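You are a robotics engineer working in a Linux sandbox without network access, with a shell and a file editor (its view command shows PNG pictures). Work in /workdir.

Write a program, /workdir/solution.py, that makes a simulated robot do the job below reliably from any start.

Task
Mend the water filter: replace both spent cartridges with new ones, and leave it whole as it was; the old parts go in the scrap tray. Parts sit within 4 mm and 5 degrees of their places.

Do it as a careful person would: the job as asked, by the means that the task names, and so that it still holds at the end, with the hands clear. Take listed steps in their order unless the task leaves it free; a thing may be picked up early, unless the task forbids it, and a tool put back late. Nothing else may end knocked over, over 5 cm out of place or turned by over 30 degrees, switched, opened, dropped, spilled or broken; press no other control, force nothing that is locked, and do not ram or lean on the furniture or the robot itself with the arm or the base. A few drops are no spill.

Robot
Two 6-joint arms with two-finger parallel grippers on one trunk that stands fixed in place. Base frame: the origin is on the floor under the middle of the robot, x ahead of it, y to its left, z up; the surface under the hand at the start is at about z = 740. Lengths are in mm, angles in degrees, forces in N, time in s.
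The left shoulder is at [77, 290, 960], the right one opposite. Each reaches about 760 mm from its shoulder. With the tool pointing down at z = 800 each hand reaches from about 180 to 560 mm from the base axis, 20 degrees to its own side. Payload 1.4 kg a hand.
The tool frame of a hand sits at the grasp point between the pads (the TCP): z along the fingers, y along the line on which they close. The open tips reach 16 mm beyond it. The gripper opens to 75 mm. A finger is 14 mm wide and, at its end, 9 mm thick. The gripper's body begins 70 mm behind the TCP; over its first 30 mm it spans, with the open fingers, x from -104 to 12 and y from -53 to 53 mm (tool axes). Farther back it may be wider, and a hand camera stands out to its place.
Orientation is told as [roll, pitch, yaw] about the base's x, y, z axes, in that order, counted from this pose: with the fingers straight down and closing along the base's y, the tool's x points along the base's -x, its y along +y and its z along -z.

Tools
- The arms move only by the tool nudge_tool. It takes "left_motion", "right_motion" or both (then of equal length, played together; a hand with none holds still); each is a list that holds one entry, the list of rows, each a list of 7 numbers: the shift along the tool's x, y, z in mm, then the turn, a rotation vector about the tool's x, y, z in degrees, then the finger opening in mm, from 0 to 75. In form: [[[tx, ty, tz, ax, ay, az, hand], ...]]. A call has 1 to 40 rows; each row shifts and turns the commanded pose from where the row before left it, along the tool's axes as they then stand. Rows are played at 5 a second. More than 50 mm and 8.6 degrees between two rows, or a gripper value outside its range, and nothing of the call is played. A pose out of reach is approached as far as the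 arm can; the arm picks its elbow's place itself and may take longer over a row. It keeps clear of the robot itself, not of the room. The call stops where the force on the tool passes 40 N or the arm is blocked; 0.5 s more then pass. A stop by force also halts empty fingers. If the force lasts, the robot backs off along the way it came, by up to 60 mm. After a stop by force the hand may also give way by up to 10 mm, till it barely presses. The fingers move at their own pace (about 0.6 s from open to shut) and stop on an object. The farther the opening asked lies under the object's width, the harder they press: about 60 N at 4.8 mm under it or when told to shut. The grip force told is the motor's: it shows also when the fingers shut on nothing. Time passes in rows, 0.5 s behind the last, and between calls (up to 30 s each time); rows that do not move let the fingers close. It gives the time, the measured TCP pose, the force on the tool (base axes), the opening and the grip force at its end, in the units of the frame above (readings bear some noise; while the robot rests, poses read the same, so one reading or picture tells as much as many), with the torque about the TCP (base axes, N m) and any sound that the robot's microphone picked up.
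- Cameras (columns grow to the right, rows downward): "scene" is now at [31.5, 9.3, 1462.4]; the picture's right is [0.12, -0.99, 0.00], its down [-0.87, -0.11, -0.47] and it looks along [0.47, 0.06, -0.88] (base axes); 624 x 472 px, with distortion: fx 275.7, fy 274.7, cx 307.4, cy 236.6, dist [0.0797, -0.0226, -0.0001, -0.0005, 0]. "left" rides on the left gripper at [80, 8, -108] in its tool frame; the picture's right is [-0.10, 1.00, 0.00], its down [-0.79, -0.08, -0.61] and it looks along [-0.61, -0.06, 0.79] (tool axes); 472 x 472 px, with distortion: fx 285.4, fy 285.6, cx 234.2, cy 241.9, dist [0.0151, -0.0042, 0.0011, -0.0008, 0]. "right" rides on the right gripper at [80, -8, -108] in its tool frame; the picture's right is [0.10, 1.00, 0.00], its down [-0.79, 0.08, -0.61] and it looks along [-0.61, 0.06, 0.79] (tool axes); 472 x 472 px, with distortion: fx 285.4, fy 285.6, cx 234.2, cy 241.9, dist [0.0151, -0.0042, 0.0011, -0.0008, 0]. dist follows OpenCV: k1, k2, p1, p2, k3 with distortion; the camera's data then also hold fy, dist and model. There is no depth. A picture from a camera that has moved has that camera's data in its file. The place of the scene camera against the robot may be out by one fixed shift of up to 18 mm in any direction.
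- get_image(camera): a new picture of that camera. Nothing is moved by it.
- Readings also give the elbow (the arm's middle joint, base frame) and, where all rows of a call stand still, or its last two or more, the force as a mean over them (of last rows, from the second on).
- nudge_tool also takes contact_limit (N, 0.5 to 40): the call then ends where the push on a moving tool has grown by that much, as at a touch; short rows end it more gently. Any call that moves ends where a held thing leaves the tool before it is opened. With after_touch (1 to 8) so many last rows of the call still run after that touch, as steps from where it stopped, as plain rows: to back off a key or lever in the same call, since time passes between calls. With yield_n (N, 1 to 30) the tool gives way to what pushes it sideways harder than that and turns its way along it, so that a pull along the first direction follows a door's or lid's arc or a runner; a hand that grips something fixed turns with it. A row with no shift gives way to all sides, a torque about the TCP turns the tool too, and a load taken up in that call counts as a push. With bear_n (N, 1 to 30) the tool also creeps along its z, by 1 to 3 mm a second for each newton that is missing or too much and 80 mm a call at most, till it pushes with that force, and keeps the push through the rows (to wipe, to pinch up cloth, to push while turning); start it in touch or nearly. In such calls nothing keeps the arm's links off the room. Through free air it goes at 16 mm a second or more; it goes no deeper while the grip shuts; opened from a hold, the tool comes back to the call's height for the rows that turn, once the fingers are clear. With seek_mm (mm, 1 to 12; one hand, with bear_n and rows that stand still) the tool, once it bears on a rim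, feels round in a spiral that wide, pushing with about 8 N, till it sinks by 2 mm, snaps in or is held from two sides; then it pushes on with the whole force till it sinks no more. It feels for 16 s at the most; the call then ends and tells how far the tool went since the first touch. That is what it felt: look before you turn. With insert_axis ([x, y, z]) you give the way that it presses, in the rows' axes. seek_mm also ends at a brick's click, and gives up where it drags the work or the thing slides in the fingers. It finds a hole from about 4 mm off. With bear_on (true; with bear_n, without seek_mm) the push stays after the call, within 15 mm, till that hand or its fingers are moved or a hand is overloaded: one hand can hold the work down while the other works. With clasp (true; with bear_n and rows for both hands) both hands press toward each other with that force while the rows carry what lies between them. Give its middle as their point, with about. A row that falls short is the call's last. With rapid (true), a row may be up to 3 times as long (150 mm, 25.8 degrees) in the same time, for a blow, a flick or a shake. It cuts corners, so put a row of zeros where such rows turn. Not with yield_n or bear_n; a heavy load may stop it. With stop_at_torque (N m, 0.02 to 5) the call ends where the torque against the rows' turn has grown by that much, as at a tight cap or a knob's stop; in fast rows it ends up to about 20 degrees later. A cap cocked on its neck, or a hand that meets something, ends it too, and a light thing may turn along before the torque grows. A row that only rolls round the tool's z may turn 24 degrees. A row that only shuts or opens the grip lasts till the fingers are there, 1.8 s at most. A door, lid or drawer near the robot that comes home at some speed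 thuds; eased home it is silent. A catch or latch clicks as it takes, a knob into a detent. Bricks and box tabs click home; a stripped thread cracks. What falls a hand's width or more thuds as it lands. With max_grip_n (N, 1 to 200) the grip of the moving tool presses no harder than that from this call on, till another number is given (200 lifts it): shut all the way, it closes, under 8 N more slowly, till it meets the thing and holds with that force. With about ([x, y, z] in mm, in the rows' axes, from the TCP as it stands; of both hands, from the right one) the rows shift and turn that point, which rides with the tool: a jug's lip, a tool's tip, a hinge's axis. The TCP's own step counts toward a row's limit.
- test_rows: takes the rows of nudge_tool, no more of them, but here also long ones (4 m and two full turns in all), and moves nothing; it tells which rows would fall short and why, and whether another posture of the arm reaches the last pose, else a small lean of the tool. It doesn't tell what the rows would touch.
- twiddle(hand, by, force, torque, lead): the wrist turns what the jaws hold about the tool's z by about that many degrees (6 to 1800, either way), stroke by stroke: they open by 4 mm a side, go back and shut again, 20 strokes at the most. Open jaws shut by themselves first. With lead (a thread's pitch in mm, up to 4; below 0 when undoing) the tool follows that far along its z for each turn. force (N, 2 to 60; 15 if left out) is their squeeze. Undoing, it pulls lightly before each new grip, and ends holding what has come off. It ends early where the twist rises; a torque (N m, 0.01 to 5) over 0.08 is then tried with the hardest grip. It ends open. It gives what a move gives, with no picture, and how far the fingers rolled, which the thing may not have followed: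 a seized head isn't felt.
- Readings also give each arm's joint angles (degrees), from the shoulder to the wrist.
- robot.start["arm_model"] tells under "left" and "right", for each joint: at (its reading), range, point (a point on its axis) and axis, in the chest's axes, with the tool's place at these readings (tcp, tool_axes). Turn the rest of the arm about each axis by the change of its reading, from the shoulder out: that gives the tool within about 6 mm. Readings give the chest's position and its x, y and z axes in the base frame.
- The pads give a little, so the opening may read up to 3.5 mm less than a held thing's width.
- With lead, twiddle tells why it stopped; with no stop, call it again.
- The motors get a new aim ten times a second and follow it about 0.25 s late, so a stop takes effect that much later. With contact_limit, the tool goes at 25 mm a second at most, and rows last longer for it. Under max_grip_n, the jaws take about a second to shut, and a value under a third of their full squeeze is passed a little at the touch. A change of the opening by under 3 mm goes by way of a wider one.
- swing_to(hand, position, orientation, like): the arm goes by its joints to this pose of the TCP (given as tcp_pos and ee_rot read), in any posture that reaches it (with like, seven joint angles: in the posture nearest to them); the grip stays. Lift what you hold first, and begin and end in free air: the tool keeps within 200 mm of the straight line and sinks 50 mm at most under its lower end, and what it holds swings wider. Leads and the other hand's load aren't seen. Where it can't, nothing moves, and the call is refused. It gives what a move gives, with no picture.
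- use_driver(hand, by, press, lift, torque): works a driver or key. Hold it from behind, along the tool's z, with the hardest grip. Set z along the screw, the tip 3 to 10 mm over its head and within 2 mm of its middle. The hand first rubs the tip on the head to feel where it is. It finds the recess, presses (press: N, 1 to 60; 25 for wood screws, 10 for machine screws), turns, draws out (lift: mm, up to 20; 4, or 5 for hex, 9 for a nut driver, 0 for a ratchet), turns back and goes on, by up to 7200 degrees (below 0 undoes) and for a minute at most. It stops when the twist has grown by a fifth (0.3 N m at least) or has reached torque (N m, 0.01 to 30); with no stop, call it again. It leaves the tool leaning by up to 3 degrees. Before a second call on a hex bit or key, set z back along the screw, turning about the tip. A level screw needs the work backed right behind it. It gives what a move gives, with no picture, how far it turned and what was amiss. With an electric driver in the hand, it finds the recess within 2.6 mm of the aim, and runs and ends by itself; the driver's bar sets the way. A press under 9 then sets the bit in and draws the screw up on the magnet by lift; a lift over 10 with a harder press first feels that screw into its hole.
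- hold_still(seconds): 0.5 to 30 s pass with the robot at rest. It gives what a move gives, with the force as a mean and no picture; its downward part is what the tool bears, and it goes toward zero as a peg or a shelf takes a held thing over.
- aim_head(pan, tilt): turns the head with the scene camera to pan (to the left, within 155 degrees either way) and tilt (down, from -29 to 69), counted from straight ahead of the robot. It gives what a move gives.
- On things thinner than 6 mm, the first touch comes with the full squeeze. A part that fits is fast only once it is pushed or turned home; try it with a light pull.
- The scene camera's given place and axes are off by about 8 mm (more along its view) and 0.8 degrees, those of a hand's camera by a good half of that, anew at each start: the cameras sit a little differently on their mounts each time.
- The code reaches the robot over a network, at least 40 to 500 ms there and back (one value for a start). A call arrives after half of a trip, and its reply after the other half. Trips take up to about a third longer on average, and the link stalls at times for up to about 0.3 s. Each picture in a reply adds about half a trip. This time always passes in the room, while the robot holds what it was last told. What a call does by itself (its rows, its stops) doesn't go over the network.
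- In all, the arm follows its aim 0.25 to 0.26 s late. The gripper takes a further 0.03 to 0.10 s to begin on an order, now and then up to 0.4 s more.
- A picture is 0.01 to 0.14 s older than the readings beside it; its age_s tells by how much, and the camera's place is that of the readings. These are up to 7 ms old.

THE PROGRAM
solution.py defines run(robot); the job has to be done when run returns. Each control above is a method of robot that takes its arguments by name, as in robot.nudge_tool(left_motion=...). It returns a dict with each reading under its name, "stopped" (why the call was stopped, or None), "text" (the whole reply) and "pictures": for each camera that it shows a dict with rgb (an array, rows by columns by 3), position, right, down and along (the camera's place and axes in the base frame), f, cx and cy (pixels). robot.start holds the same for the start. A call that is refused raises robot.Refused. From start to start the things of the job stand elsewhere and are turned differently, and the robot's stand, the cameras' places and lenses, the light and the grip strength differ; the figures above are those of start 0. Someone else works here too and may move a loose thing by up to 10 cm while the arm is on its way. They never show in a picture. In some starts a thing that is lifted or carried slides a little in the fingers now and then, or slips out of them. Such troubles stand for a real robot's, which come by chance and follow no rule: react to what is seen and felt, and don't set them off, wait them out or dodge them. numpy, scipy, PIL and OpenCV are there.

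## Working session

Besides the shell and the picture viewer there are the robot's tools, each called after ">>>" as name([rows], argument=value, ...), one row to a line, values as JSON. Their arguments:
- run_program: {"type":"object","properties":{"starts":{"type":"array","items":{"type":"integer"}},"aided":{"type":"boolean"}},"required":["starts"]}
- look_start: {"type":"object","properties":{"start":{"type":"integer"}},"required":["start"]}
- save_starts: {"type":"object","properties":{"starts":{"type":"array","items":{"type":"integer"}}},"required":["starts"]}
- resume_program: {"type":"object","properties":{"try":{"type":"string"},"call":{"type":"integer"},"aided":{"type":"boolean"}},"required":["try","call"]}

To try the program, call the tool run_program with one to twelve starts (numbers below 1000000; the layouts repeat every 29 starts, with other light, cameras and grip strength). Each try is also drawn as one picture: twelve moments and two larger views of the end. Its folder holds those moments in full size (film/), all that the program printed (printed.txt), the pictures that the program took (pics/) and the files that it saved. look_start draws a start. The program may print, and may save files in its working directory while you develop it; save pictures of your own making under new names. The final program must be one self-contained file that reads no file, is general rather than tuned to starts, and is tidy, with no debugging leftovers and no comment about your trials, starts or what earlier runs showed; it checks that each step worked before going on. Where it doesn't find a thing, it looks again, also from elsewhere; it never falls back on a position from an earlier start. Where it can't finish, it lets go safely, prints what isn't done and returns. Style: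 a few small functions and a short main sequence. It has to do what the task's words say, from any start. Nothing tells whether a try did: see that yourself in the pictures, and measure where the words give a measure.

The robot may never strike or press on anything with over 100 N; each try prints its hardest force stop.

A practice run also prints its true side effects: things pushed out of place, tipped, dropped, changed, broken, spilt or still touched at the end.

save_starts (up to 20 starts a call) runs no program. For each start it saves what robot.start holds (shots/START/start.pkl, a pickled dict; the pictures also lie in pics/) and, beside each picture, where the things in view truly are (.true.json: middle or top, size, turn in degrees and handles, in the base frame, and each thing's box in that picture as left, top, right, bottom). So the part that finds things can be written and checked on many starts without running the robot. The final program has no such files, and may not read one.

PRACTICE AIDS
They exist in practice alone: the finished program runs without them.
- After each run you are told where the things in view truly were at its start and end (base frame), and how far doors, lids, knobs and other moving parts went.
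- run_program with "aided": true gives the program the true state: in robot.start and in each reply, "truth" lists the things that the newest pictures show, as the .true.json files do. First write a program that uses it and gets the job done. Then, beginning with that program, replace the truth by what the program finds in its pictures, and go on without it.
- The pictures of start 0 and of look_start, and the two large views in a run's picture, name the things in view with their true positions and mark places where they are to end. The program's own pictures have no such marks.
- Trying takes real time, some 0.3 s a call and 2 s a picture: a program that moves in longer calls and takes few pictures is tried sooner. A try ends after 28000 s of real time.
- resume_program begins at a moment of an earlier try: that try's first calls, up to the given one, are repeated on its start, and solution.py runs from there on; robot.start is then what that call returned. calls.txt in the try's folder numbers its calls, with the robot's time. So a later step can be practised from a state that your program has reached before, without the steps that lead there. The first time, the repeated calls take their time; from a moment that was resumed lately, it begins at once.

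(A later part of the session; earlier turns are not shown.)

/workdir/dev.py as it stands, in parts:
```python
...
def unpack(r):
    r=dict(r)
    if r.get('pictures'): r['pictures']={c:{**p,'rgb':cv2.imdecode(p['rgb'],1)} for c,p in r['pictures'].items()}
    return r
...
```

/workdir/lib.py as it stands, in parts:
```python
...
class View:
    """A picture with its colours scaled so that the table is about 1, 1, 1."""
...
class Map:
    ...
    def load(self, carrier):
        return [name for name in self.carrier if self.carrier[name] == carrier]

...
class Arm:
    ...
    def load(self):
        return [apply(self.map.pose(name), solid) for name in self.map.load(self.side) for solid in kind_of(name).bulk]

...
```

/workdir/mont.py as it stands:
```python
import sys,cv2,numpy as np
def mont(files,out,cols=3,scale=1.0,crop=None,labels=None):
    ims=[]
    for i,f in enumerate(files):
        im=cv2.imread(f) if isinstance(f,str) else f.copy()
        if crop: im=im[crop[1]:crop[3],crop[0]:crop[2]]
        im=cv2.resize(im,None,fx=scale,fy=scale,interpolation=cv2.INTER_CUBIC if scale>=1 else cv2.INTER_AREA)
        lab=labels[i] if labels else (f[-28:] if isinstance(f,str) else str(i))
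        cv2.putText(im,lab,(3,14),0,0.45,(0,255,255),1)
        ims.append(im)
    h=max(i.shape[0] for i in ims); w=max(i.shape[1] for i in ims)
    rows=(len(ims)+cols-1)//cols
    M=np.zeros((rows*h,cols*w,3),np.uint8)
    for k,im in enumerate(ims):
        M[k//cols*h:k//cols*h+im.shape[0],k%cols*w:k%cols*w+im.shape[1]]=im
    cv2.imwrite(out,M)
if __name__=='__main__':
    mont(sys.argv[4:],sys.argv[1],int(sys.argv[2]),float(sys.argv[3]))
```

```bash
cd /workdir && head -c 9000 runs/015_start9/trace.txt; cat /tmp/sim.txt
```

```text
  0    0  survey 
  1    0   =check_camera left True [ 3.5 -1.5  5.5  0.2  0.3  0.5]
  2    0   =check_camera right True [ 0.6  3.1 -6.3  0.2 -0.1 -0.3]
  3    6   =travel (250,420,1040 t10 h30) l miss [-0.9 -1.3 -0.2] [-0.1 -0.   0. ] F[ 0 -1  0] w75.0
  4   10   =travel (250,-420,1040 t10 h-30) r miss [-1.9  0.8  0.3] [ 0.5  0.1 -0.1] F[0 1 0] w74.9
  5   10   =look scene tryNEW(461,-215,740 l0) firNEW(474,13,740 l0) letNEW(684,53,740 l0) horNEW(498,230,740 l0) fr1NEW(411,282,840 l0) fr2NEW(407,201,840 l0)
            TRUTH tray(26,25,-0|0) filter(24,25,-0|0) spent1(24,27,-1|0) spent2(24,27,-1|0) hood(24,27,0|0) holder(28,30,0|-0) fresh1(26,30,0|0) fresh2(25,29,0|0)
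  6   24   =travel (438,75,954 t25 h-60) l miss [-1.8 -0.8 -3.5] [ 0.2  0.3 -0.3] F[-3  1 -1] w75.0
  7   24   =look left fir(-18,-23,-0|0) let(-22,-21,0|0) DOUBT {'tray'}
            TRUTH tray(8,-0,0|0) filter(6,3,-0|0) spent1(6,4,-1|0) spent2(6,4,-1|0) hood(6,4,0|0) leaflet(14,1,0|0) holder(6,7,0|0) fresh1(5,7,0|0) fresh2(5,6,0|0)
  8   33   =travel (386,6,954 t25 h-13) l miss [-1.   1.2  0.3] [0.1 0.  0.3] F[-2  2 -1] w75.0
  9   33   =look left try fir(3,-1,0|0) let(1,-2,-0|0) hor(5,-2,-0|0)
            TRUTH tray(9,1,-0|-0) filter(9,2,0|-0) spent1(9,3,-0|0) spent2(9,3,-0|0) hood(9,3,1|-0) leaflet(15,-2,0|0) holder(11,5,-0|-0) fresh1(9,7,0|0) fresh2(9,5,0|0)
 10   39   =travel (250,420,1040 t10 h30) l miss [-0.8 -2.5  2. ] [-0.1 -0.2 -0.1] F[-2 -1 -1] w75.0
 11   44   =travel (389,-24,954 t25 h11) r miss [-4.1 -0.1 -2. ] [-0.3  0.3 -0.2] F[0 0 0] w74.9
 12   44   =look right fir(-5,-2,0|0) hor(-5,-2,0|0)
            TRUTH tray(4,-1,-0|-0) filter(4,0,0|-0) spent1(4,2,-0|0) spent2(5,2,-0|0) hood(5,2,1|-0) leaflet(10,-4,0|0) holder(6,3,-0|-0) fresh1(5,5,0|0) fresh2(4,4,0|0)
 13   51   =travel (410,-94,999 t25 h61) r miss [-2.  -0.4 -3.8] [-0.   0.6  0.2] F[-2  0 -2] w74.9
 14   51   =look right fir let(-1,4,0|0) hor(0,2,-0|0) fr2(1,2,-2|1)
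            TRUTH tray(6,1,-0|0) filter(5,2,-0|-0) spent1(5,3,-1|0) spent2(5,3,-1|0) hood(5,3,0|-0) leaflet(9,1,0|0) holder(6,5,-0|-0) fresh1(4,7,0|0) fresh2(5,6,-1|1)
 15   56   =travel (250,-420,1040 t10 h-30) r miss [-0.6  2.9  0.9] [-0.2 -0.  -0.2] F[0 2 1] w74.9
 16   56   =look right try
            TRUTH tray(6,1,-0|-0) filter(5,2,-0|-0) spent1(6,3,-1|0) spent2(6,3,-1|0) hood(6,3,0|-0) holder(7,5,-0|0) fresh1(4,7,0|0) fresh2(6,6,-1|1)
 16   56  take_off_hood 
 16   56   set_down hood
 16   56    bring hood
 16   56     pick hood
 16   56      grasp right hood (451,-11,910 t40 h3) grip (-0,-4,140 t40 h90)
 17   62       =jaws 75 F[0 0 0] w74.9
 18   67       =travel (400,-14,971 t40 h3) r miss [-2.8  0.8 -2.9] [ 0.1  0.7 -0.2] F[0 1 0] w74.9
 19   68       =move (400,-14,971 t40 h3) r miss [-1.1  1.8 -1.9] [-0.2  0.2 -0.2] F[2 1 1] w74.9
 19   68       =settle r miss [-1.1  1.8 -1.9] [-0.2  0.2 -0.2] F[2 1 1] w74.9
 20   68       =look right fir let hor
            TRUTH tray(6,2,-0|-0) filter(5,2,-0|0) spent1(6,4,-1|0) spent2(6,3,-1|0) hood(6,4,0|0) leaflet(9,1,0|0) holder(7,5,-0|-0) fresh1(4,7,0|0) fresh2(6,6,-1|1)
 21   70       =move (428,-12,937 t40 h3) r miss [-1.4  0.2 -0.3] [0.  0.1 0.1] F[0 0 0] w74.9
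 21   70       =settle r miss [-1.4  0.2 -0.3] [0.  0.1 0.1] F[0 0 0] w74.9
 22   70       =look right fir let hor
            TRUTH tray(6,1,-0|-0) filter(5,2,-0|0) spent1(5,3,-1|0) spent2(5,3,-1|0) hood(5,3,0|0) leaflet(9,0,0|-0) holder(7,5,-0|-0) fresh1(5,7,0|0) fresh2(6,6,-1|1)
 23   73       =move (451,-11,910 t40 h3) r miss [-2.4 -0.8 -0.5] [ 0.  -0.  -0.3] F[0 1 0] w74.9
 26   77       =settle r miss [-0.7  0.2  0.6] [ 0.1 -0.  -0.3] F[-2 -1  0] w74.9
 27   79       =jaws 0 F[1 2 0] w59.1
 28   81      =move (450,-11,936 t40 h3) r miss [-0.9 -1.  -5.3] [ 0.2  0.3 -0.1] F[-2 -2 -4] w59.1
 29   85      =move (450,-11,1046 t40 h3) r miss [0.4 1.5 2.1] [-0.3 -0.5  0.2] F[-3 -4 -5] w59.1
 30   85     =look right fir hod(0,-2,-2|2)[in hand [  1.   -6.6 140.9] l1] let
            TRUTH tray(7,1,-0|-0) filter(6,2,-0|0) spent1(6,3,-1|0) spent2(6,3,-1|0) hood(6,2,-2|-3) leaflet(10,1,0|0) holder(7,5,-0|0) fresh1(5,7,0|0) fresh2(6,6,-1|1)
 31   93     =travel (514,-558,936 t41 h-27) r miss [-1.7 -5.   2.4] [ 0.7 -0.2  0.2] F[ 0 -1 -1] w59.1
 32   94     =move (514,-558,936 t41 h-27) r miss [-1.3 -3.6  0.6] [ 0.6 -0.2  0.1] F[ 0 -1 -2] w59.1
 34   97     =settle r miss [-0.6 -2.1  1. ] [ 0.5 -0.2 -0. ] F[ 3 -2 -1] w59.1
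 35   97     =look right hod(4,0,0|2)[in hand [  0.4  -7.1 141.4] l2]
            TRUTH tray(7,1,-0|-0) filter(6,2,-0|0) spent1(6,3,-1|0) spent2(6,3,-1|0) hood(8,2,1|-1) holder(7,5,-0|0) fresh1(5,7,0|0) fresh2(6,6,-1|1)
 36  100     =move (514,-557,896 t40 h-30) r miss [-0.8  0.3  3.5] [-0.2 -0.2 -0.1] F[-1 -1  0] w59.1
 41  106     =settle r miss [ 0.5 -1.  -0. ] [ 0.1 -0.3 -0.1] F[-2  0 -2] w59.1
 42  106     =look right hod[in hand [  0.4  -7.2 141.4] l1]
            TRUTH tray(7,1,-0|-0) filter(6,2,-0|0) spent1(6,3,-1|0) spent2(6,3,-1|0) hood(8,3,1|0) holder(7,5,-0|0) fresh1(5,7,0|0) fresh2(6,6,-1|1)
 43  109    =move (514,-557,877 t40 h-31) r miss [ 0.8 -0.8  4.3] [-0.  -0.4 -0.2] F[ 1 -1  1] w59.1
 43  109    release hood at [ 521.6 -561.6  740.4] lean 0
 44  111     =jaws 69 F[ 1 -1  0] w69.2
 45  113     =move (477,-536,936 t41 h-31) r miss [ 0.8  0.2 -3.1] [ 0.   0.3 -0. ] F[ 0 -1 -1] w69.2
 46  113     =look right hod
            TRUTH tray(7,2,-0|0) filter(6,3,-0|0) spent1(6,4,-1|0) spent2(6,4,-1|0) hood(9,1,1|0) holder(7,6,-0|0) fresh1(5,8,0|0) fresh2(6,6,-1|1)
 46  113  scrap spent 1
 46  113   set_down spent 1
 46  113    bring spent 1
 46  113     pick spent 1
 46  113      grasp right spent 1 (458,-49,861 t15 h78) grip (-2,0,-10 t15 h0)
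 47  122       =jaws 62 F[ 2 -1  0] w62.1
 48  127       =travel (453,-69,938 t15 h78) r miss [-1.8  1.2 -4. ] [-0.7  0.6 -0. ] F[5 4 2] w62.1
 49  128       =move (453,-69,938 t15 h78) r miss [-1.8  0.9 -4.8] [-0.7  0.6 -0. ] F[2 2 1] w62.1
 49  128       =settle r miss [-1.8  0.9 -4.8] [-0.7  0.6 -0. ] F[2 2 1] w62.1
 50  128       =look right fir let hor fr1(2,1,-3|0)
            TRUTH tray(6,2,-0|0) filter(6,2,-0|0) spent1(6,3,-1|0) spent2(6,3,-1|0) hood(8,2,1|0) leaflet(9,2,0|0) holder(6,5,-0|0) fresh1(7,9,-3|0) fresh2(6,6,-1|1)
 51  131       =move (455,-58,895 t15 h78) r miss [-2.   0.6 -3.8] [-0.8  0.6  0.2] F[2 0 0] w62.1
 54  135       =settle r miss [-1.2  0.4  0.8] [-0.1 -0.1  0.1] F[4 3 1] w62.1
 55  135       =look right fir let
            TRUTH tray(7,2,-0|0) filter(5,2,-0|0) spent1(6,4,-1|0) spent2(6,4,-1|0) hood(8,2,1|0) leaflet(9,2,0|0) holder(6,6,-0|0) fresh1(6,9,-3|0) fresh2(6,6,-1|1)
 56  138       =move (457,-49,861 t15 h78) r miss [-0.5 -0.3 -0.1] [-0.2  0.1  0.2] F[2 1 1] w62.1
 56  138       =settle r miss [-0.5 -0.3 -0.1] [-0.2  0.1  0.2] F[2 1 1] w62.1
 57  140       =jaws 0 F[2 0 0] w43.3
 58  142      !! None pop 
 58  142      =move (457,-50,886 t15 h78) r miss [-0.7 -0.3 -3.2] [-0.2  0.2  0. ] F[ 2  1 -1] w43.3
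 59  144      =move (457,-50,916 t15 h78) r miss [ 0.2 -0.2 -2.4] [-0.3  0.3  0.1] F[-1  0 -2] w43.3
 60  144     =look right sp1(-1,-1,1|0)[in hand [ -1.6  -0.6 -10. ] l1] let
            TRUTH tray(7,3,-0|0) filter(5,3,-0|0) spent1(4,2,1|1) spent2(5,4,-1|0) hood(8,2,1|0) leaflet(9,3,0|0) holder(6,6,-0|0) fresh1(6,9,-2|0) fresh2(5,6,-1|1)
 62  158     =travel (395,-261,855 t47 h90) r miss [ 0.5  0.5 -1.3] [ 0.1 -0.6  0.3] F[ 1  0 -1] w43.3
 63  159     =move (395,-261,855 t47 h90) r miss [ 0.2 -0.4 -1.2] [ 0.1 -0.6  0.2] F[ 2  0 -1] w43.3
 63  159     =settle r miss [ 0.2 -0.4 -1.2] [ 0.1 -0.6  0.2] F[ 2  0 -1] w43.3
 64  159     =look right try sp1(1,-1,-2|0)[in hand [ -1.1  -0.7 -10.5] l61]
            TRUTH tray(6,2,0|-0) filter(5,2,-0|0) spent1(6,3,2|-1) spent2(5,4,-1|0) hood(9,1,1|0) leaflet(9,3,0|-0) holder(6,6,-0|0) fresh1(6,9,-2|0) fresh2(5,6,-1|1)
 65  163     =move (394,-261,814 t47 h90) r miss [-2.4  0.5 -3.5] [ 0.6 -0.3  0.5] F[-1  0 -1] w43.3
 68  167     =settle r miss [ 0.2  0.  -0.3] [-0.  -0.2  0.1] F[ 1 -1 -1] w43.3
 69  167     =look right try fir
            TRUTH tray(6,2,0|-0) filter(5,2,-0|0) spent1(6,3,1|-0) spent2(6,4,-1|0) hood(9,1,-0|0) leaflet(9,3,0|-0) holder(6,6,-0|0) fresh1(6,10,-2|0) fresh2(5,7,-2|1)
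 70  171    =move (394,-261,795 t47 h90) r miss [-0.1  1.6  3.8] [0.1 0.6 0. ] F[ 1 -2  0] w43.3
 70  171    release spent 1 at [ 394.9 -269.1  802.9] lean 63
 71  173     =jaws 56 F[ 1 -1  0] w56.1
 72  175     =move (394,-311,847 t47 h90) r miss [0.8 2.3 2.3] [-0.5  0.4 -0. ] F[0 0 1] w56.1
 73  175     =look right try fir DOUBT {'spent 1'}
            TRUTH tray(6,-1,0|1) filter(5,3,-0|0) spent1(-4,-5,16|-27) spent2(6,4,-1|0) hood(9,1,-0|0) leaflet(9,3,0|-0) holder(6,6,-0|0) fresh1(6,10,-2|0) fresh2(5,7,-1|1)
 74  183     =travel (323,-276,957 t25 h5) r miss [-1.8  1.4  3.1] [-0.4 -0.7  0.4] F[-1 -1  1] w56.1
 75  183     =look right try fir let DOUBT {'spent 1'}
            TRUTH tray(6,0,0|0) filter(6,3,-0|0) spent1(-4,-5,16|-27) spent2(6,4,-1|0) hood(9,1,-0|0) holder(7,7,-0|0) fresh1(7   route fail right [ 389.6  -17.2 1046.1] gap 25.0 [ 45.4  31.5  50.   82.4 115.   55.9] -> [ 477.  -478.2  936.1] gap 55.0 [-22.3  23.5  89.2  37.8  94.2   6.5]
take_off_hood : the right arm finds no free way
   route fail right [ 389.6  -17.2 1046.1] gap 25.0 [ 45.4  31.5  50.   82.4 115.   55.9] -> [ 477.  -478.2  936.1] gap 55.0 [-22.3  23.5  89.2  37.8  94.2   6.5]
take_off_hood : the right arm finds no free way
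   route fail right [ 389.6  -17.2 1046.1] gap 25.0 [ 45.4  31.5  50.   82.4 115.   55.9] -> [ 477.  -478.2  936.1] gap 55.0 [-22.3  23.5  89.2  37.8  94.2   6.5]
take_off_hood : the right arm finds no free way
   route fail right [ 389.6  -17.2 1046.1] gap 25.0 [ 45.4  31.5  50.   82.4 115.   55.9] -> [ 477.  -478.2  936.1] gap 55.0 [-22.3  23.5  89.2  37.8  94.2   6.5]
take_off_hood : the right arm finds no free way
   route fail right [ 389.6  -17.2 1046.1] gap 25.0 [ 45.4  31.5  50.   82.4 115.   55.9] -> [ 477.  -478.2  936.1] gap 55.0 [-22.3  23.5  89.2  37.8  94.2   6.5]
take_off_hood : the right arm finds no free way
   route fail right [ 389.6  -17.2 1046.1] gap 25.0 [ 45.4  31.5  50.   82.4 115.   55.9] -> [ 477.  -478.2  936.1] gap 55.0 [-22.3  23.5  89.2  37.8  94.2   6.5]
let_go : the right arm finds no free way
   route fail right [ 389.6  -17.2 1046.1] gap 25.0 [ 45.4  31.5  50.   82.4 115.   55.9] -> [ 477.  -478.2  936.1] gap 55.0 [-22.3  23.5  89.2  37.8  94.2   6.5]
let_go : the right arm finds no free way
   route fail right [ 389.6  -17.2 1046.1] gap 25.0 [ 45.4  31.5  50.   82.4 115.   55.9] -> [ 477.  -478.2  936.1] gap 55.0 [-22.3  23.5  89.2  37.8  94.2   6.5]
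let_go : the right arm finds no free way
   route fail right [ 389.6  -17.2 1046.1] gap 25.0 [ 45.4  31.5  50.   82.4 115.   55.9] -> [ 477.  -478.2  936.1] gap 55.0 [-22.3  23.5  89.2  37.8  94.2   6.5]
let_go : the right arm finds no free way
   route fail right [ 389.6  -17.2 1046.1] gap 25.0 [ 45.4  31.5  50.   82.4 115.   55.9] -> [ 477.  -478.2  936.1] gap 55.0 [-22.3  23.5  89.2  37.8  94.2   6.5]
let_go : the right arm finds no free way
Not done: take_off_hood
Not done: scrap spent 1
Not done: scrap spent 2
Not done: install fresh 1
Not done: install fresh 2
Not done: put_on_hood
Not done: scrap spent 1
Not done: scrap spent 2
0 77s rows 207 looks 18 ho:rw59 t30 h-14
   route fail right [ 491.1   46.4 1043.5] gap 25.0 [ 49.9  43.1  45.   54.1 140.1  44.9] -> [ 593.9 -440.   933.5] gap 55.0 [-18.7  28.  100.   -6.3  74.   -9.9]
take_off_hood : the right arm finds no free way
   route fail right [ 491.1   46.4 1043.5] gap 25.0 [ 49.9  43.1  45.   54.1 140.1  44.9] -> [ 593.9 -440.   933.5] gap 55.0 [-18.7  28.  100.   -6.3  74.   -9.9]
take_off_hood : the right arm finds no free way
   route fail right [ 491.1   46.4 1043.5] gap 25.0 [ 49.9  43.1  45.   54.1 140.1  44.9] -> [ 593.9 -440.   933.5] gap 55.0 [-18.7  28.  100.   -6.3  74.   -9.9]
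take_off_hood : the right arm finds no free way
   route fail right [ 491.1   46.4 1043.5] gap 25.0 [ 49.9  43.1  45.   54.1 140.1  44.9] -> [ 593.9 -440.   933.5] gap 55.0 [-18.7  28.  100.   -6.3  74.   -9.9]
take_off_hood : the right arm finds no free way
   route fail right [ 491.1   46.4 1043.5] gap 25.0 [ 49.9  43.1  45.   54.1 140.1  44.9] -> [ 593.9 -440.   933.5] gap 55.0 [-18.7  28.  100.   -6.3  74.   -9.9]
take_off_hood : the right arm finds no free way
   route fail right [ 491.1   46.4 1043.5] gap 25.0 [ 49.9  43.1  45.   54.1 140.1  44.9] -> [ 593.9 -440.   933.5] gap 55.0 [-18.7  28.  100.   -6.3  74.   -9.9]
let_go : the right arm finds no free way
   route fail right [ 491.1   46.4 1043.5] gap 25.0 [ 49.9  43.1  45.   54.1 140.1  44.9] -> [ 593.9 -440.   933.5] gap 55.0 [-18.7  28.  100.   -6.3  74.   -9.9]
let_go : the right arm finds no free way
   route fail right [ 491.1   46.4 1043.5] gap 25.0 [ 49.9  43.1  45.   54.1 140.1  44.9] -> [ 593.9 -440.   933.5] gap 55.0 [-18.7  28.  100.   -6.3  74.   -9.9]
let_go : the right arm finds no free way
   route fail right [ 491.1   46.4 1043.5] gap 25.0 [ 49.9  43.1  45.   54.1 140.1  44.9] -> [ 593.9 -440.   933.5] gap 55.0 [-18.7  28.  100.   -6.3  74.   -9.9]
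let_go : the right arm finds no free way
   route fail right [ 491.1   46.4 1043.5] gap 25.0 [ 49.9  43.1  45.   54.1 140.1  44.9] -> [ 593.9 -440.   933.5] gap 55.0 [-18.7  28.  100.   -6.3  74.   -9.9]
let_go : the right arm finds no free way
Not done: take_off_hood
Not done: scrap spent 1
Not done: scrap spent 2
Not done: install fresh 1
Not done: install fresh 2
Not done: put_on_hood
Not done: scrap spent 1
Not done: scrap spent 2
1 84s rows 203 looks 18 ho:rw59 t60 h-13
2 38s rows 916 looks 48 ho:rw59 t30 h8 ->(477,-478) t30 h-30 l0| sp:r t25 h98 ->(339,-263) t37 h90 l62| sp:r t45 h53 ->(431,-263) t17 h90 l62| fr:l t35 h0 ->(383,-33) t35 h-52 l0| fr:lLOW t4 h30 fr:r t54 h69 ->(372,38) t25 h8 l0| ho:rw59 t30 h-30 ->(376,2) t30 h8 l0|
3 48s rows 909 looks 48 ho:rw59 t30 h6 ->(437,-518) t30 h-30 l0| sp:r t55 h-9 ->(485,-322) t5 h0 l50| sp:r t55 h36 ->(485,-258) t5 h-0 l50| fr:l t35 h-30 ->(442,-78) t35 h-54 l0| fr:lLOW t36 h-12 fr:r t62 h59 ->(433,-6) t35 h6 l0| ho:rw59 t30 h-30 ->(436,-43) t30 h6 l0|
4 32s rows 848 looks 44 ho:rw59 t60 h-2 ->(634,-440) t60 h0 l0| sp:r t55 h-17 ->(485,-222) t5 h-0 l50| sp:r t55 h28 ->(485,-158) t5 h-0 l50| fr:l t35 h-15 ->(519,22) t35 h-47 l0| fr:l t35 h-15 ->(521,95) t35 h-17 l0| ho:rw59 t60 h0 ->(515,58) t60 h-2 l0|
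   route fail right [ 335.5 -154.6  915.3] gap 30.5 [ 38.5  14.  105.6  67.5 124.1 101.4] -> [ 384.6 -308.   864.8] gap 33.7 [-1.1 40.6 81.6 73.5 90.3 -1.1]
scrap spent 1: the right arm finds no free way
   route fail right [ 335.5 -154.6  915.3] gap 30.5 [ 38.5  14.  105.6  67.5 124.1 101.4] -> [ 384.6 -308.   864.8] gap 33.7 [-1.1 40.6 81.6 73.5 90.3 -1.1]
scrap spent 1: the right arm finds no free way
   route fail right [ 335.5 -154.6  915.3] gap 30.5 [ 38.5  14.  105.6  67.5 124.1 101.4] -> [ 384.6 -308.   864.8] gap 33.7 [-1.1 40.6 81.6 73.5 90.3 -1.1]
scrap spent 1: the right arm finds no free way
< truncated lines 168-256 >
...18.2  936.1] gap 55.0 [-29.9  19.4  94.8  36.1  90.4  -0.1]
take_off_hood : the right arm finds no free way
   route fail right [ 432.5  -28.3 1046.1] gap 25.0 [ 39.   32.   50.3  72.7 106.3  31.5] -> [ 437.  -518.2  936.1] gap 55.0 [-29.9  19.4  94.8  36.1  90.4  -0.1]
let_go : the right arm finds no free way
   route fail right [ 432.5  -28.3 1046.1] gap 25.0 [ 39.   32.   50.3  72.7 106.3  31.5] -> [ 437.  -518.2  936.1] gap 55.0 [-29.9  19.4  94.8  36.1  90.4  -0.1]
let_go : the right arm finds no free way
   route fail right [ 432.5  -28.3 1046.1] gap 25.0 [ 39.   32.   50.3  72.7 106.3  31.5] -> [ 437.  -518.2  936.1] gap 55.0 [-29.9  19.4  94.8  36.1  90.4  -0.1]
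let_go : the right arm finds no free way
   route fail right [ 432.5  -28.3 1046.1] gap 25.0 [ 39.   32.   50.3  72.7 106.3  31.5] -> [ 437.  -518.2  936.1] gap 55.0 [-29.9  19.4  94.8  36.1  90.4  -0.1]
let_go : the right arm finds no free way
   route fail right [ 432.5  -28.3 1046.1] gap 25.0 [ 39.   32.   50.3  72.7 106.3  31.5] -> [ 437.  -518.2  936.1] gap 55.0 [-29.9  19.4  94.8  36.1  90.4  -0.1]
let_go : the right arm finds no free way
Not done: take_off_hood
Not done: scrap spent 1
Not done: scrap spent 2
Not done: install fresh 1
Not done: install fresh 2
Not done: put_on_hood
Not done: scrap spent 1
Not done: scrap spent 2
13 78s rows 203 looks 18 ho:rw59 t30 h4
14 39s rows 860 looks 44 ho:rw59 t30 h14 ->(397,-598) t30 h-30 l0| sp:r t35 h-46 ->(385,-308) t15 h180 l50| sp:r t35 h44 ->(431,-363) t27 h90 l62| fr:l t35 h-45 ->(346,-154) t35 h-61 l0| fr:l t35 h-60 ->(328,-83) t35 h-61 l0| ho:rw59 t30 h-30 ->(335,-121) t30 h14 l0|
15 35s rows 852 looks 44 ho:rw59 t30 h3 ->(397,-598) t30 h-30 l0| sp:r t35 h-57 ->(389,-363) t27 h90 l62| sp:r t35 h33 ->(481,-363) t27 h90 l62| fr:l t35 h-60 ->(389,-139) t35 h-57 l0| fr:l t35 h-45 ->(385,-65) t35 h-42 l0| ho:rw59 t30 h-30 ->(384,-103) t30 h3 l0|
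16 22s rows 847 looks 44 ho:rw59 t40 h1 ->(516,-478) t40 h-30 l0| sp:r t25 h91 ->(389,-263) t37 h90 l62| sp:r t45 h46 ->(481,-263) t17 h90 l62| fr:l t35 h-15 ->(418,-20) t35 h-59 l0| fr:l t35 h-15 ->(416,54) t35 h-44 l0| ho:rw59 t40 h-30 ->(413,16) t40 h1 l0|
17 46s rows 832 looks 44 ho:rw59 t30 h27 ->(437,-598) t30 h-30 l0| sp:r t35 h-33 ->(439,-363) t27 h90 l62| sp:r t55 h27 ->(531,-363) t7 h90 l62| fr:r t35 h45 ->(491,-123) t35 h-3 l0| fr:l t35 h-30 ->(458,-56) t35 h-48 l0| ho:rw59 t30 h-30 ->(473,-92) t30 h27 l0|
18 56s rows 949 looks 48 ho:rw59 t30 h-1 ->(477,-478) t30 h-30 l0| sp:r t25 h89 ->(335,-272) t25 h-180 l50| sp:r t45 h44 ->(335,-208) t5 h-180 l50| fr:lLOW t4 h3 fr:r t77 h87 ->(384,-66) t15 h74 l0| fr:l t35 h-75 ->(384,11) t35 h-46 l0| ho:rw59 t30 h-30 ->(381,-27) t30 h-1 l0|
19 16s rows 834 looks 44 ho:rw13 t40 h69 ->(516,-482) t40 h30 l0| sp:r t25 h69 ->(389,-263) t37 h90 l62| sp:r t35 h24 ->(481,-263) t27 h90 l62| fr:l t35 h-30 ->(434,-23) t35 h-51 l0| fr:l t35 h-30 ->(460,46) t35 h-36 l0| ho:rw13 t40 h30 ->(446,6) t40 h69 l0|
20 19s rows 848 looks 44 ho:rw59 t30 h-6 ->(517,-518) t30 h-30 l0| sp:r t25 h84 ->(335,-322) t25 h180 l50| sp:r t45 h39 ->(335,-258) t5 h-180 l50| fr:lLOW t29 h-109 ->(353,-70) t65 h-96 l0| fr:l t35 h-105 ->(359,0) t35 h-51 l0| ho:rw59 t30 h-30 ->(353,-38) t30 h-6 l0|
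   route fail right [ 430.     6.1 1046.1] gap 25.0 [40.1 34.  47.8 68.7 93.6  7.3] -> [ 477.  -478.3  936.1] gap 55.0 [-22.3  23.5  89.2  37.8  94.2   6.5]
take_off_hood : the right arm finds no free way
   route fail right [ 430.     6.1 1046.1] gap 25.0 [40.1 34.  47.8 68.7 93.6  7.3] -> [ 477.  -478.3  936.1] gap 55.0 [-22.3  23.5  89.2  37.8  94.2   6.5]
take_off_hood : the right arm finds no free way
   route fail right [ 430.     6.1 1046.1] gap 25.0 [40.1 34.  47.8 68.7 93.6  7.3] -> [ 477.  -478.3  936.1] gap 55.0 [-22.3  23.5  89.2  37.8  94.2   6.5]
take_off_hood : the right arm finds no free way
   route fail right [ 430.     6.1 1046.1] gap 25.0 [40.1 34.  47.8 68.7 93.6  7.3] -> [ 477.  -478.3  936.1] gap 55.0 [-22.3  23.5  89.2  37.8  94.2   6.5]
take_off_hood : the right arm finds no free way
   route fail right [ 430.     6.1 1046.1] gap 25.0 [40.1 34.  47.8 68.7 93.6  7.3] -> [ 477.  -478.3  936.1] gap 55.0 [-22.3  23.5  89.2  37.8  94.2   6.5]
take_off_hood : the right arm finds no free way
   route fail right [ 430.     6.1 1046.1] gap 25.0 [40.1 34.  47.8 68.7 93.6  7.3] -> [ 477.  -478.3  936.1] gap 55.0 [-22.3  23.5  89.2  37.8  94.2   6.5]
let_go : the right arm finds no free way
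   route fail right [ 430.     6.1 1046.1] gap 25.0 [40.1 34.  47.8 68.7 93.6  7.3] -> [ 477.  -478.3  936.1] gap 55.0 [-22.3  23.5  89.2  37.8  94.2   6.5]
let_go : the right arm finds no free way
   route fail right [ 430.     6.1 1046.1] gap 25.0 [40.1 34.  47.8 68.7 93.6  7.3] -> [ 477.  -478.3  936.1] gap 55.0 [-22.3  23.5  89.2  37.8  94.2   6.5]
let_go : the right arm finds no free way
   route fail right [ 430.     6.1 1046.1] gap 25.0 [40.1 34.  47.8 68.7 93.6  7.3] -> [ 477.  -478.3  936.1] gap 55.0 [-22.3  23.5  89.2  37.8  94.2   6.5]
let_go : the right arm finds no free way
   route fail right [ 430.     6.1 1046.1] gap 25.0 [40.1 34.  47.8 68.7 93.6  7.3] -> [ 477.  -478.3  936.1] gap 55.0 [-22.3  23.5  89.2  37.8  94.2   6.5]
let_go : the right arm finds no free way
Not done: take_off_hood
Not done: scrap spent 1
Not done: scrap spent 2
Not done: install fresh 1
Not done: install fresh 2
Not done: put_on_hood
Not done: scrap spent 1
Not done: scrap spent 2
21 47s rows 205 looks 18 ho:rw59 t30 h32
   route fail right [ 502.9   83.8 1043.5] gap 25.0 [ 49.5  41.9  49.3  39.7 129.4  29.3] -> [ 593.9 -400.   933.5] gap 55.0 [-13.6  25.7 103.6  -8.3  78.3  -7.1]
take_off_hood : the right arm finds no free way
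   route fail right [ 502.9   83.8 1043.5] gap 25.0 [ 49.5  41.9  49.3  39.7 129.4  29.3] -> [ 593.9 -400.   933.5] gap 55.0 [-13.6  25.7 103.6  -8.3  78.3  -7.1]
take_off_hood : the right arm finds no free way
   route fail right [ 502.9   83.8 1043.5] gap 25.0 [ 49.5  41.9  49.3  39.7 129.4  29.3] -> [ 593.9 -400.   933.5] gap 55.0 [-13.6  25.7 103.6  -8.3  78.3  -7.1]
take_off_hood : the right arm finds no free way
   route fail right [ 502.9   83.8 1043.5] gap 25.0 [ 49.5  41.9  49.3  39.7 129.4  29.3] -> [ 593.9 -400.   933.5] gap 55.0 [-13.6  25.7 103.6  -8.3  78.3  -7.1]
take_off_hood : the right arm finds no free way
   route fail right [ 502.9   83.8 1043.5] gap 25.0 [ 49.5  41.9  49.3  39.7 129.4  29.3] -> [ 593.9 -400.   933.5] gap 55.0 [-13.6  25.7 103.6  -8.3  78.3  -7.1]
take_off_hood : the right arm finds no free way
   route fail right [ 502.9   83.8 1043.5] gap 25.0 [ 49.5  41.9  49.3  39.7 129.4  29.3] -> [ 593.9 -400.   933.5] gap 55.0 [-13.6  25.7 103.6  -8.3  78.3  -7.1]
let_go : the right arm finds no free way
   route fail right [ 502.9   83.8 1043.5] gap 25.0 [ 49.5  41.9  49.3  39.7 129.4  29.3] -> [ 593.9 -400.   933.5] gap 55.0 [-13.6  25.7 103.6  -8.3  78.3  -7.1]
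let_go : the right arm finds no free way
   route fail right [ 502.9   83.8 1043.5] gap 25.0 [ 49.5  41.9  49.3  39.7 129.4  29.3] -> [ 593.9 -400.   933.5] gap 55.0 [-13.6  25.7 103.6  -8.3  78.3  -7.1]
let_go : the right arm finds no free way
   route fail right [ 502.9   83.8 1043.5] gap 25.0 [ 49.5  41.9  49.3  39.7 129.4  29.3] -> [ 593.9 -400.   933.5] gap 55.0 [-13.6  25.7 103.6  -8.3  78.3  -7.1]
let_go : the right arm finds no free way
   route fail right [ 502.9   83.8 1043.5] gap 25.0 [ 49.5  41.9  49.3  39.7 129.4  29.3] -> [ 593.9 -400.   933.5] gap 55.0 [-13.6  25.7 103.6  -8.3  78.3  -7.1]
let_go : the right arm finds no free way
Not done: take_off_hood
Not done: scrap spent 1
Not done: scrap spent 2
Not done: install fresh 1
Not done: install fresh 2
Not done: put_on_hood
Not done: scrap spent 1
Not done: scrap spent 2
22 113s rows 197 looks 18 ho:rw59 t60 h2
   route fail right [ 434.6   86.1 1044.5] gap 24.9 [ 54.3  43.4  38.8  64.  128.7  43.3] -> [ 594.6 -400.   934.5] gap 55.0 [-12.9  29.7  90.2  11.2  80.2  -8.5]
take_off_hood : the right arm finds no free way
   route fail right [ 434.6   86.1 1044.5] gap 24.9 [ 54.3  43.4  38.8  64.  128.7  43.3] -> [ 594.6 -400.   934.5] gap 55.0 [-12.9  29.7  90.2  11.2  80.2  -8.5]
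take_off_hood : the right arm finds no free way
   route fail right [ 434.6   86.1 1044.5] gap 24.9 [ 54.3  43.4  38.8  64.  128.7  43.3] -> [ 594.6 -400.   934.5] gap 55.0 [-12.9  29.7  90.2  11.2  80.2  -8.5]
take_off_hood : the right arm finds no free way
   route fail right [ 434.6   86.1 1044.5] gap 24.9 [ 54.3  43.4  38.8  64.  128.7  43.3] -> [ 594.6 -400.   934.5] gap 55.0 [-12.9  29.7  90.2  11.2  80.2  -8.5]
take_off_hood : the right arm finds no free way
   route fail right [ 434.6   86.1 1044.5] gap 24.9 [ 54.3  43.4  38.8  64.  128.7  43.3] -> [ 594.6 -400.   934.5] gap 55.0 [-12.9  29.7  90.2  11.2  80.2  -8.5]
take_off_hood : the right arm finds no free way
   route fail right [ 434.6   86.1 1044.5] gap 24.9 [ 54.3  43.4  38.8  64.  128.7  43.3] -> [ 594.6 -400.   934.5] gap 55.0 [-12.9  29.7  90.2  11.2  80.2  -8.5]
let_go : the right arm finds no free way
   route fail right [ 434.6   86.1 1044.5] gap 24.9 [ 54.3  43.4  38.8  64.  128.7  43.3] -> [ 594.6 -400.   934.5] gap 55.0 [-12.9  29.7  90.2  11.2  80.2  -8.5]
let_go : the right arm finds no free way
   route fail right [ 434.6   86.1 1044.5] gap 24.9 [ 54.3  43.4  38.8  64.  128.7  43.3] -> [ 594.6 -400.   934.5] gap 55.0 [-12.9  29.7  90.2  11.2  80.2  -8.5]
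let_go : the right arm finds no free way
   route fail right [ 434.6   86.1 1044.5] gap 24.9 [ 54.3  43.4  38.8  64.  128.7  43.3] -> [ 594.6 -400.   934.5] gap 55.0 [-12.9  29.7  90.2  11.2  80.2  -8.5]
let_go : the right arm finds no free way
   route fail right [ 434.6   86.1 1044.5] gap 24.9 [ 54.3  43.4  38.8  64.  128.7  43.3] -> [ 594.6 -400.   934.5] gap 55.0 [-12.9  29.7  90.2  11.2  80.2  -8.5]
let_go : the right arm finds no free way
Not done: take_off_hood
Not done: scrap spent 1
Not done: scrap spent 2
Not done: install fresh 1
Not done: install fresh 2
Not done: put_on_hood
Not done: scrap spent 1
Not done: scrap spent 2
23 65s rows 196 looks 18 ho:rw59 t50 h-1
24 21s rows 832 looks 44 ho:rw59 t30 h9 ->(477,-478) t30 h-30 l0| sp:r t35 h-6 ->(389,-263) t27 h90 l62| sp:r t45 h39 ->(481,-263) t17 h90 l62| fr:l t35 h-15 ->(402,-37) t35 h-51 l0| fr:l t35 h-30 ->(390,36) t35 h-36 l0| ho:rw59 t30 h-30 ->(394,-3) t30 h9 l0|
   route fail right [ 349.5   28.1 1046.1] gap 25.0 [ 53.   30.7  51.3  79.9 113.7  51.3] -> [ 437.  -438.2  936.1] gap 55.0 [-18.8  12.5 103.8  34.6  95.8   9.6]
take_off_hood : the right arm finds no free way
   route fail right [ 349.5   28.1 1046.1] gap 25.0 [ 53.   30.7  51.3  79.9 113.7  51.3] -> [ 437.  -438.2  936.1] gap 55.0 [-18.8  12.5 103.8  34.6  95.8   9.6]
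take_off_hood : the right arm finds no free way
   route fail right [ 349.5   28.1 1046.1] gap 25.0 [ 53.   30.7  51.3  79.9 113.7  51.3] -> [ 437.  -438.2  936.1] gap 55.0 [-18.8  12.5 103.8  34.6  95.8   9.6]
take_off_hood : the right arm finds no free way
   route fail right [ 349.5   28.1 1046.1] gap 25.0 [ 53.   30.7  51.3  79.9 113.7  51.3] -> [ 437.  -438.2  936.1] gap 55.0 [-18.8  12.5 103.8  34.6  95.8   9.6]
take_off_hood : the right arm finds no free way
   route fail right [ 349.5   28.1 1046.1] gap 25.0 [ 53.   30.7  51.3  79.9 113.7  51.3] -> [ 437.  -438.2  936.1] gap 55.0 [-18.8  12.5 103.8  34.6  95.8   9.6]
take_off_hood : the right arm finds no free way
   route fail right [ 349.5   28.1 1046.1] gap 25.0 [ 53.   30.7  51.3  79.9 113.7  51.3] -> [ 437.  -438.2  936.1] gap 55.0 [-18.8  12.5 103.8  34.6  95.8   9.6]
let_go : the right arm finds no free way
   route fail right [ 349.5   28.1 1046.1] gap 25.0 [ 53.   30.7  51.3  79.9 113.7  51.3] -> [ 437.  -438.2  936.1] gap 55.0 [-18.8  12.5 103.8  34.6  95.8   9.6]
let_go : the right arm finds no free way
   route fail right [ 349.5   28.1 1046.1] gap 25.0 [ 53.   30.7  51.3  79.9 113.7  51.3] -> [ 437.  -438.2  936.1] gap 55.0 [-18.8  12.5 103.8  34.6  95.8   9.6]
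let_go : the right arm finds no free way
   route fail right [ 349.5   28.1 1046.1] gap 25.0 [ 53.   30.7  51.3  79.9 113.7  51.3] -> [ 437.  -438.2  936.1] gap 55.0 [-18.8  12.5 103.8  34.6  95.8   9.6]
let_go : the right arm finds no free way
   route fail right [ 349.5   28.1 1046.1] gap 25.0 [ 53.   30.7  51.3  79.9 113.7  51.3] -> [ 437.  -438.2  936.1] gap 55.0 [-18.8  12.5 103.8  34.6  95.8   9.6]
let_go : the right arm finds no free way
Not done: take_off_hood
Not done: scrap spent 1
Not done: scrap spent 2
Not done: install fresh 1
Not done: install fresh 2
Not done: put_on_hood
Not done: scrap spent 1
Not done: scrap spent 2
25 51s rows 210 looks 18 ho:rw59 t30 h-2
   route fail right [ 395.6   88.  1045.4] gap 25.0 [ 54.2  38.6  42.9  66.4 114.6  34.3] -> [ 515.5 -400.   935.4] gap 55.0 [-14.6  19.3  99.3  22.8  80.8 -11.4]
take_off_hood : the right arm finds no free way
   route fail right [ 395.6   88.  1045.4] gap 25.0 [ 54.2  38.6  42.9  66.4 114.6  34.3] -> [ 515.5 -400.   935.4] gap 55.0 [-14.6  19.3  99.3  22.8  80.8 -11.4]
take_off_hood : the right arm finds no free way
   route fail right [ 395.6   88.  1045.4] gap 25.0 [ 54.2  38.6  42.9  66.4 114.6  34.3] -> [ 515.5 -400.   935.4] gap 55.0 [-14.6  19.3  99.3  22.8  80.8 -11.4]
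take_off_hood : the right arm finds no free way
   route fail right [ 395.6   88.  1045.4] gap 25.0 [ 54.2  38.6  42.9  66.4 114.6  34.3] -> [ 515.5 -400.   935.4] gap 55.0 [-14.6  19.3  99.3  22.8  80.8 -11.4]
take_off_hood : the right arm finds no free way
   route fail right [ 395.6   88.  1045.4] gap 25.0 [ 54.2  38.6  42.9  66.4 114.6  34.3] -> [ 515.5 -400.   935.4] gap 55.0 [-14.6  19.3  99.3  22.8  80.8 -11.4]
take_off_hood : the right arm finds no free way
   route fail right [ 395.6   88.  1045.4] gap 25.0 [ 54.2  38.6  42.9  66.4 114.6  34.3] -> [ 515.5 -400.   935.4] gap 55.0 [-14.6  19.3  99.3  22.8  80.8 -11.4]
let_go : the right arm finds no free way
   route fail right [ 395.6   88.  1045.4] gap 25.0 [ 54.2  38.6  42.9  66.4 114.6  34.3] -> [ 515.5 -400.   935.4] gap 55.0 [-14.6  19.3  99.3  22.8  80.8 -11.4]
let_go : the right arm finds no free way
   route fail right [ 395.6   88.  1045.4] gap 25.0 [ 54.2  38.6  42.9  66.4 114.6  34.3] -> [ 515.5 -400.   935.4] gap 55.0 [-14.6  19.3  99.3  22.8  80.8 -11.4]
let_go : the right arm finds no free way
   route fail right [ 395.6   88.  1045.4] gap 25.0 [ 54.2  38.6  42.9  66.4 114.6  34.3] -> [ 515.5 -400.   935.4] gap 55.0 [-14.6  19.3  99.3  22.8  80.8 -11.4]
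let_go : the right arm finds no free way
   route fail right [ 395.6   88.  1045.4] gap 25.0 [ 54.2  38.6  42.9  66.4 114.6  34.3] -> [ 515.5 -400.   935.4] gap 55.0 [-14.6  19.3  99.3  22.8  80.8 -11.4]
let_go : the right arm finds no free way
Not done: take_off_hood
Not done: scrap spent 1
Not done: scrap spent 2
Not done: install fresh 1
Not done: install fresh 2
Not done: put_on_hood
Not done: scrap spent 1
Not done: scrap spent 2
26 55s rows 205 looks 18 ho:rw59 t40 h13
```

View /workdir/runs/015_start9/film.png

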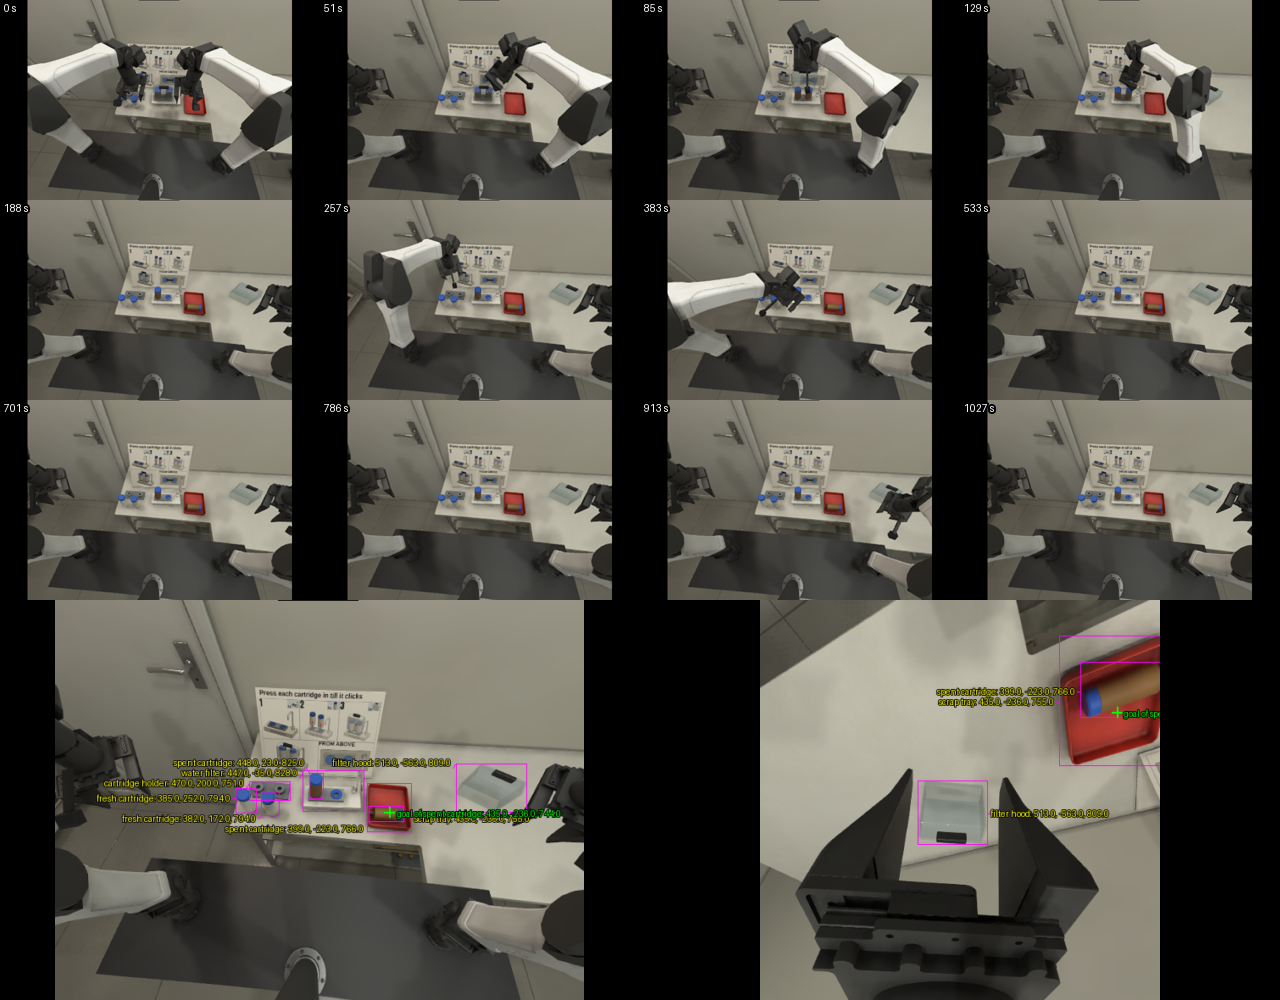

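```bash
cd /workdir && pkill -f sim.py; python3 mont.py v/a.png 4 0.8 runs/015_start9/ov/{030,042,060,064,069,073,075,079}.jpg 2>&1 | tail -1; ls runs/015_start9/ov | head -40 | tr '\n' ' '
```

```text
005.jpg 007.jpg 009.jpg 012.jpg 014.jpg 016.jpg 020.jpg 022.jpg 030.jpg 035.jpg 042.jpg 046.jpg 050.jpg 055.jpg 060.jpg 064.jpg 069.jpg 073.jpg 075.jpg 077.jpg 079.jpg 082.jpg 084.jpg 086.jpg 088.jpg 091.jpg 093.jpg 095.jpg 097.jpg 099.jpg 102.jpg 104.jpg 106.jpg 108.jpg 111.jpg 113.jpg 115.jpg 117.jpg 119.jpg 122.jpg 
```

View /workdir/v/a.png

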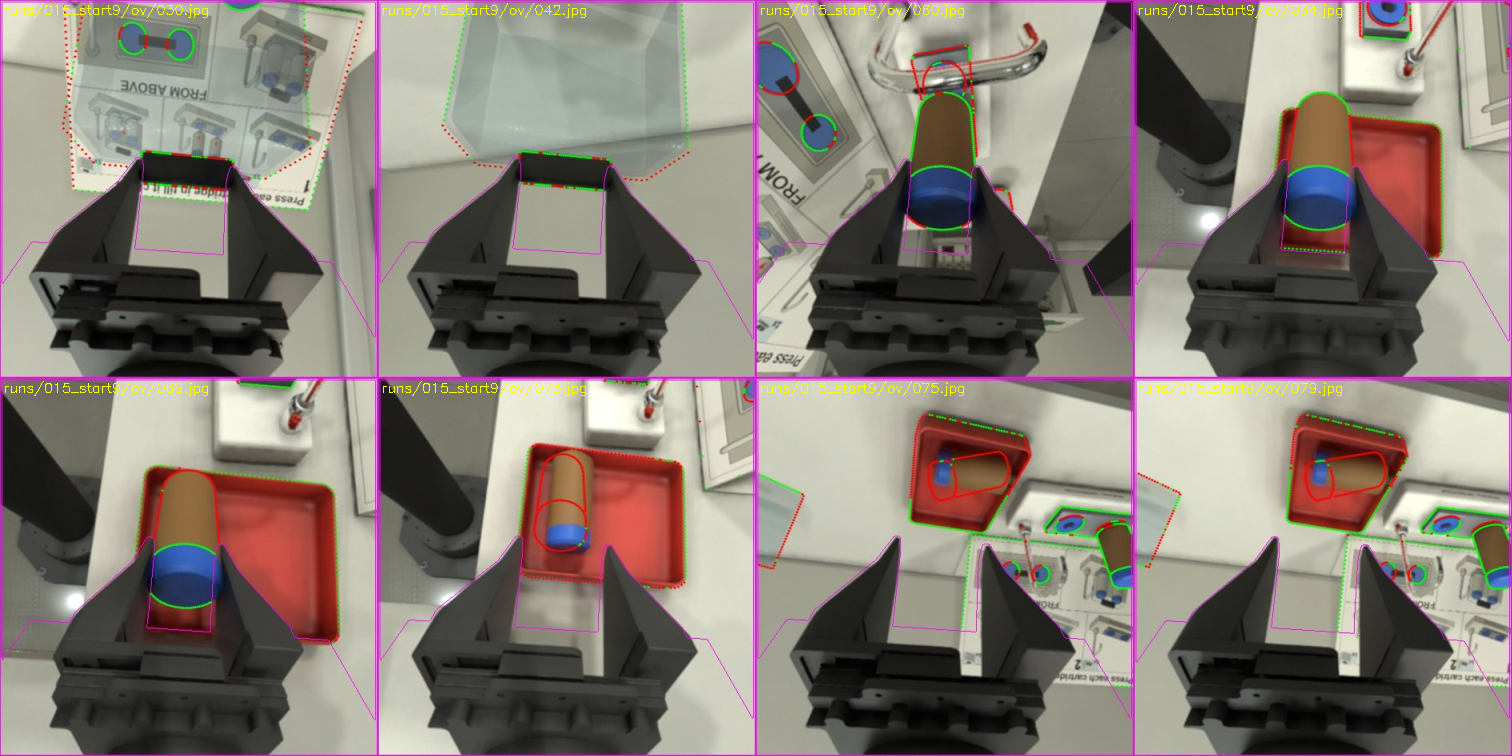

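```bash
cd /workdir && python3 - <<'E'
from dev import *
L=pickle.load(open('runs/015_start9/log.pkl','rb'))
for k,pts in((73,[(240,150),(225,130),(258,150),(320,180),(200,150),(275,130),(240,200)]),(75,[(300,115),(290,130),(280,100),(260,160),(300,80)]),(60,[(235,160),(210,170),(260,170)])):
    v=View('right',unpack(L[k][2])['pictures']['right'])
    for x,y in pts:
        c=v.image[y,x];l=np.log(c+.03);print(k,x,y,(c*100).round(),'r-g %.2f r-b %.2f g-b %.2f'%(l[0]-l[1],l[0]-l[2],l[1]-l[2]))
E
```

```text
73 240 150 [80. 63. 44.] r-g 0.23 r-b 0.56 g-b 0.33
73 225 130 [70. 52. 34.] r-g 0.28 r-b 0.67 g-b 0.39
73 258 150 [70. 52. 34.] r-g 0.28 r-b 0.68 g-b 0.40
73 320 180 [106.  44.  41.] r-g 0.85 r-b 0.92 g-b 0.07
73 200 150 [71. 36. 36.] r-g 0.64 r-b 0.65 g-b 0.01
73 275 130 [80. 38. 37.] r-g 0.70 r-b 0.73 g-b 0.02
73 240 200 [ 39.  59. 111.] r-g -0.39 r-b -1.00 g-b -0.61
75 300 115 [52. 38. 25.] r-g 0.29 r-b 0.68 g-b 0.38
75 290 130 [67. 53. 38.] r-g 0.23 r-b 0.54 g-b 0.30
75 280 100 [33. 17. 10.] r-g 0.60 r-b 1.03 g-b 0.43
75 260 160 [85. 31. 28.] r-g 0.96 r-b 1.05 g-b 0.09
75 300 80 [80. 30. 27.] r-g 0.92 r-b 1.01 g-b 0.09
60 235 160 [48. 35. 23.] r-g 0.29 r-b 0.67 g-b 0.38
60 210 170 [49. 37. 25.] r-g 0.27 r-b 0.63 g-b 0.36
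60 260 170 [45. 33. 22.] r-g 0.29 r-b 0.65 g-b 0.36
```

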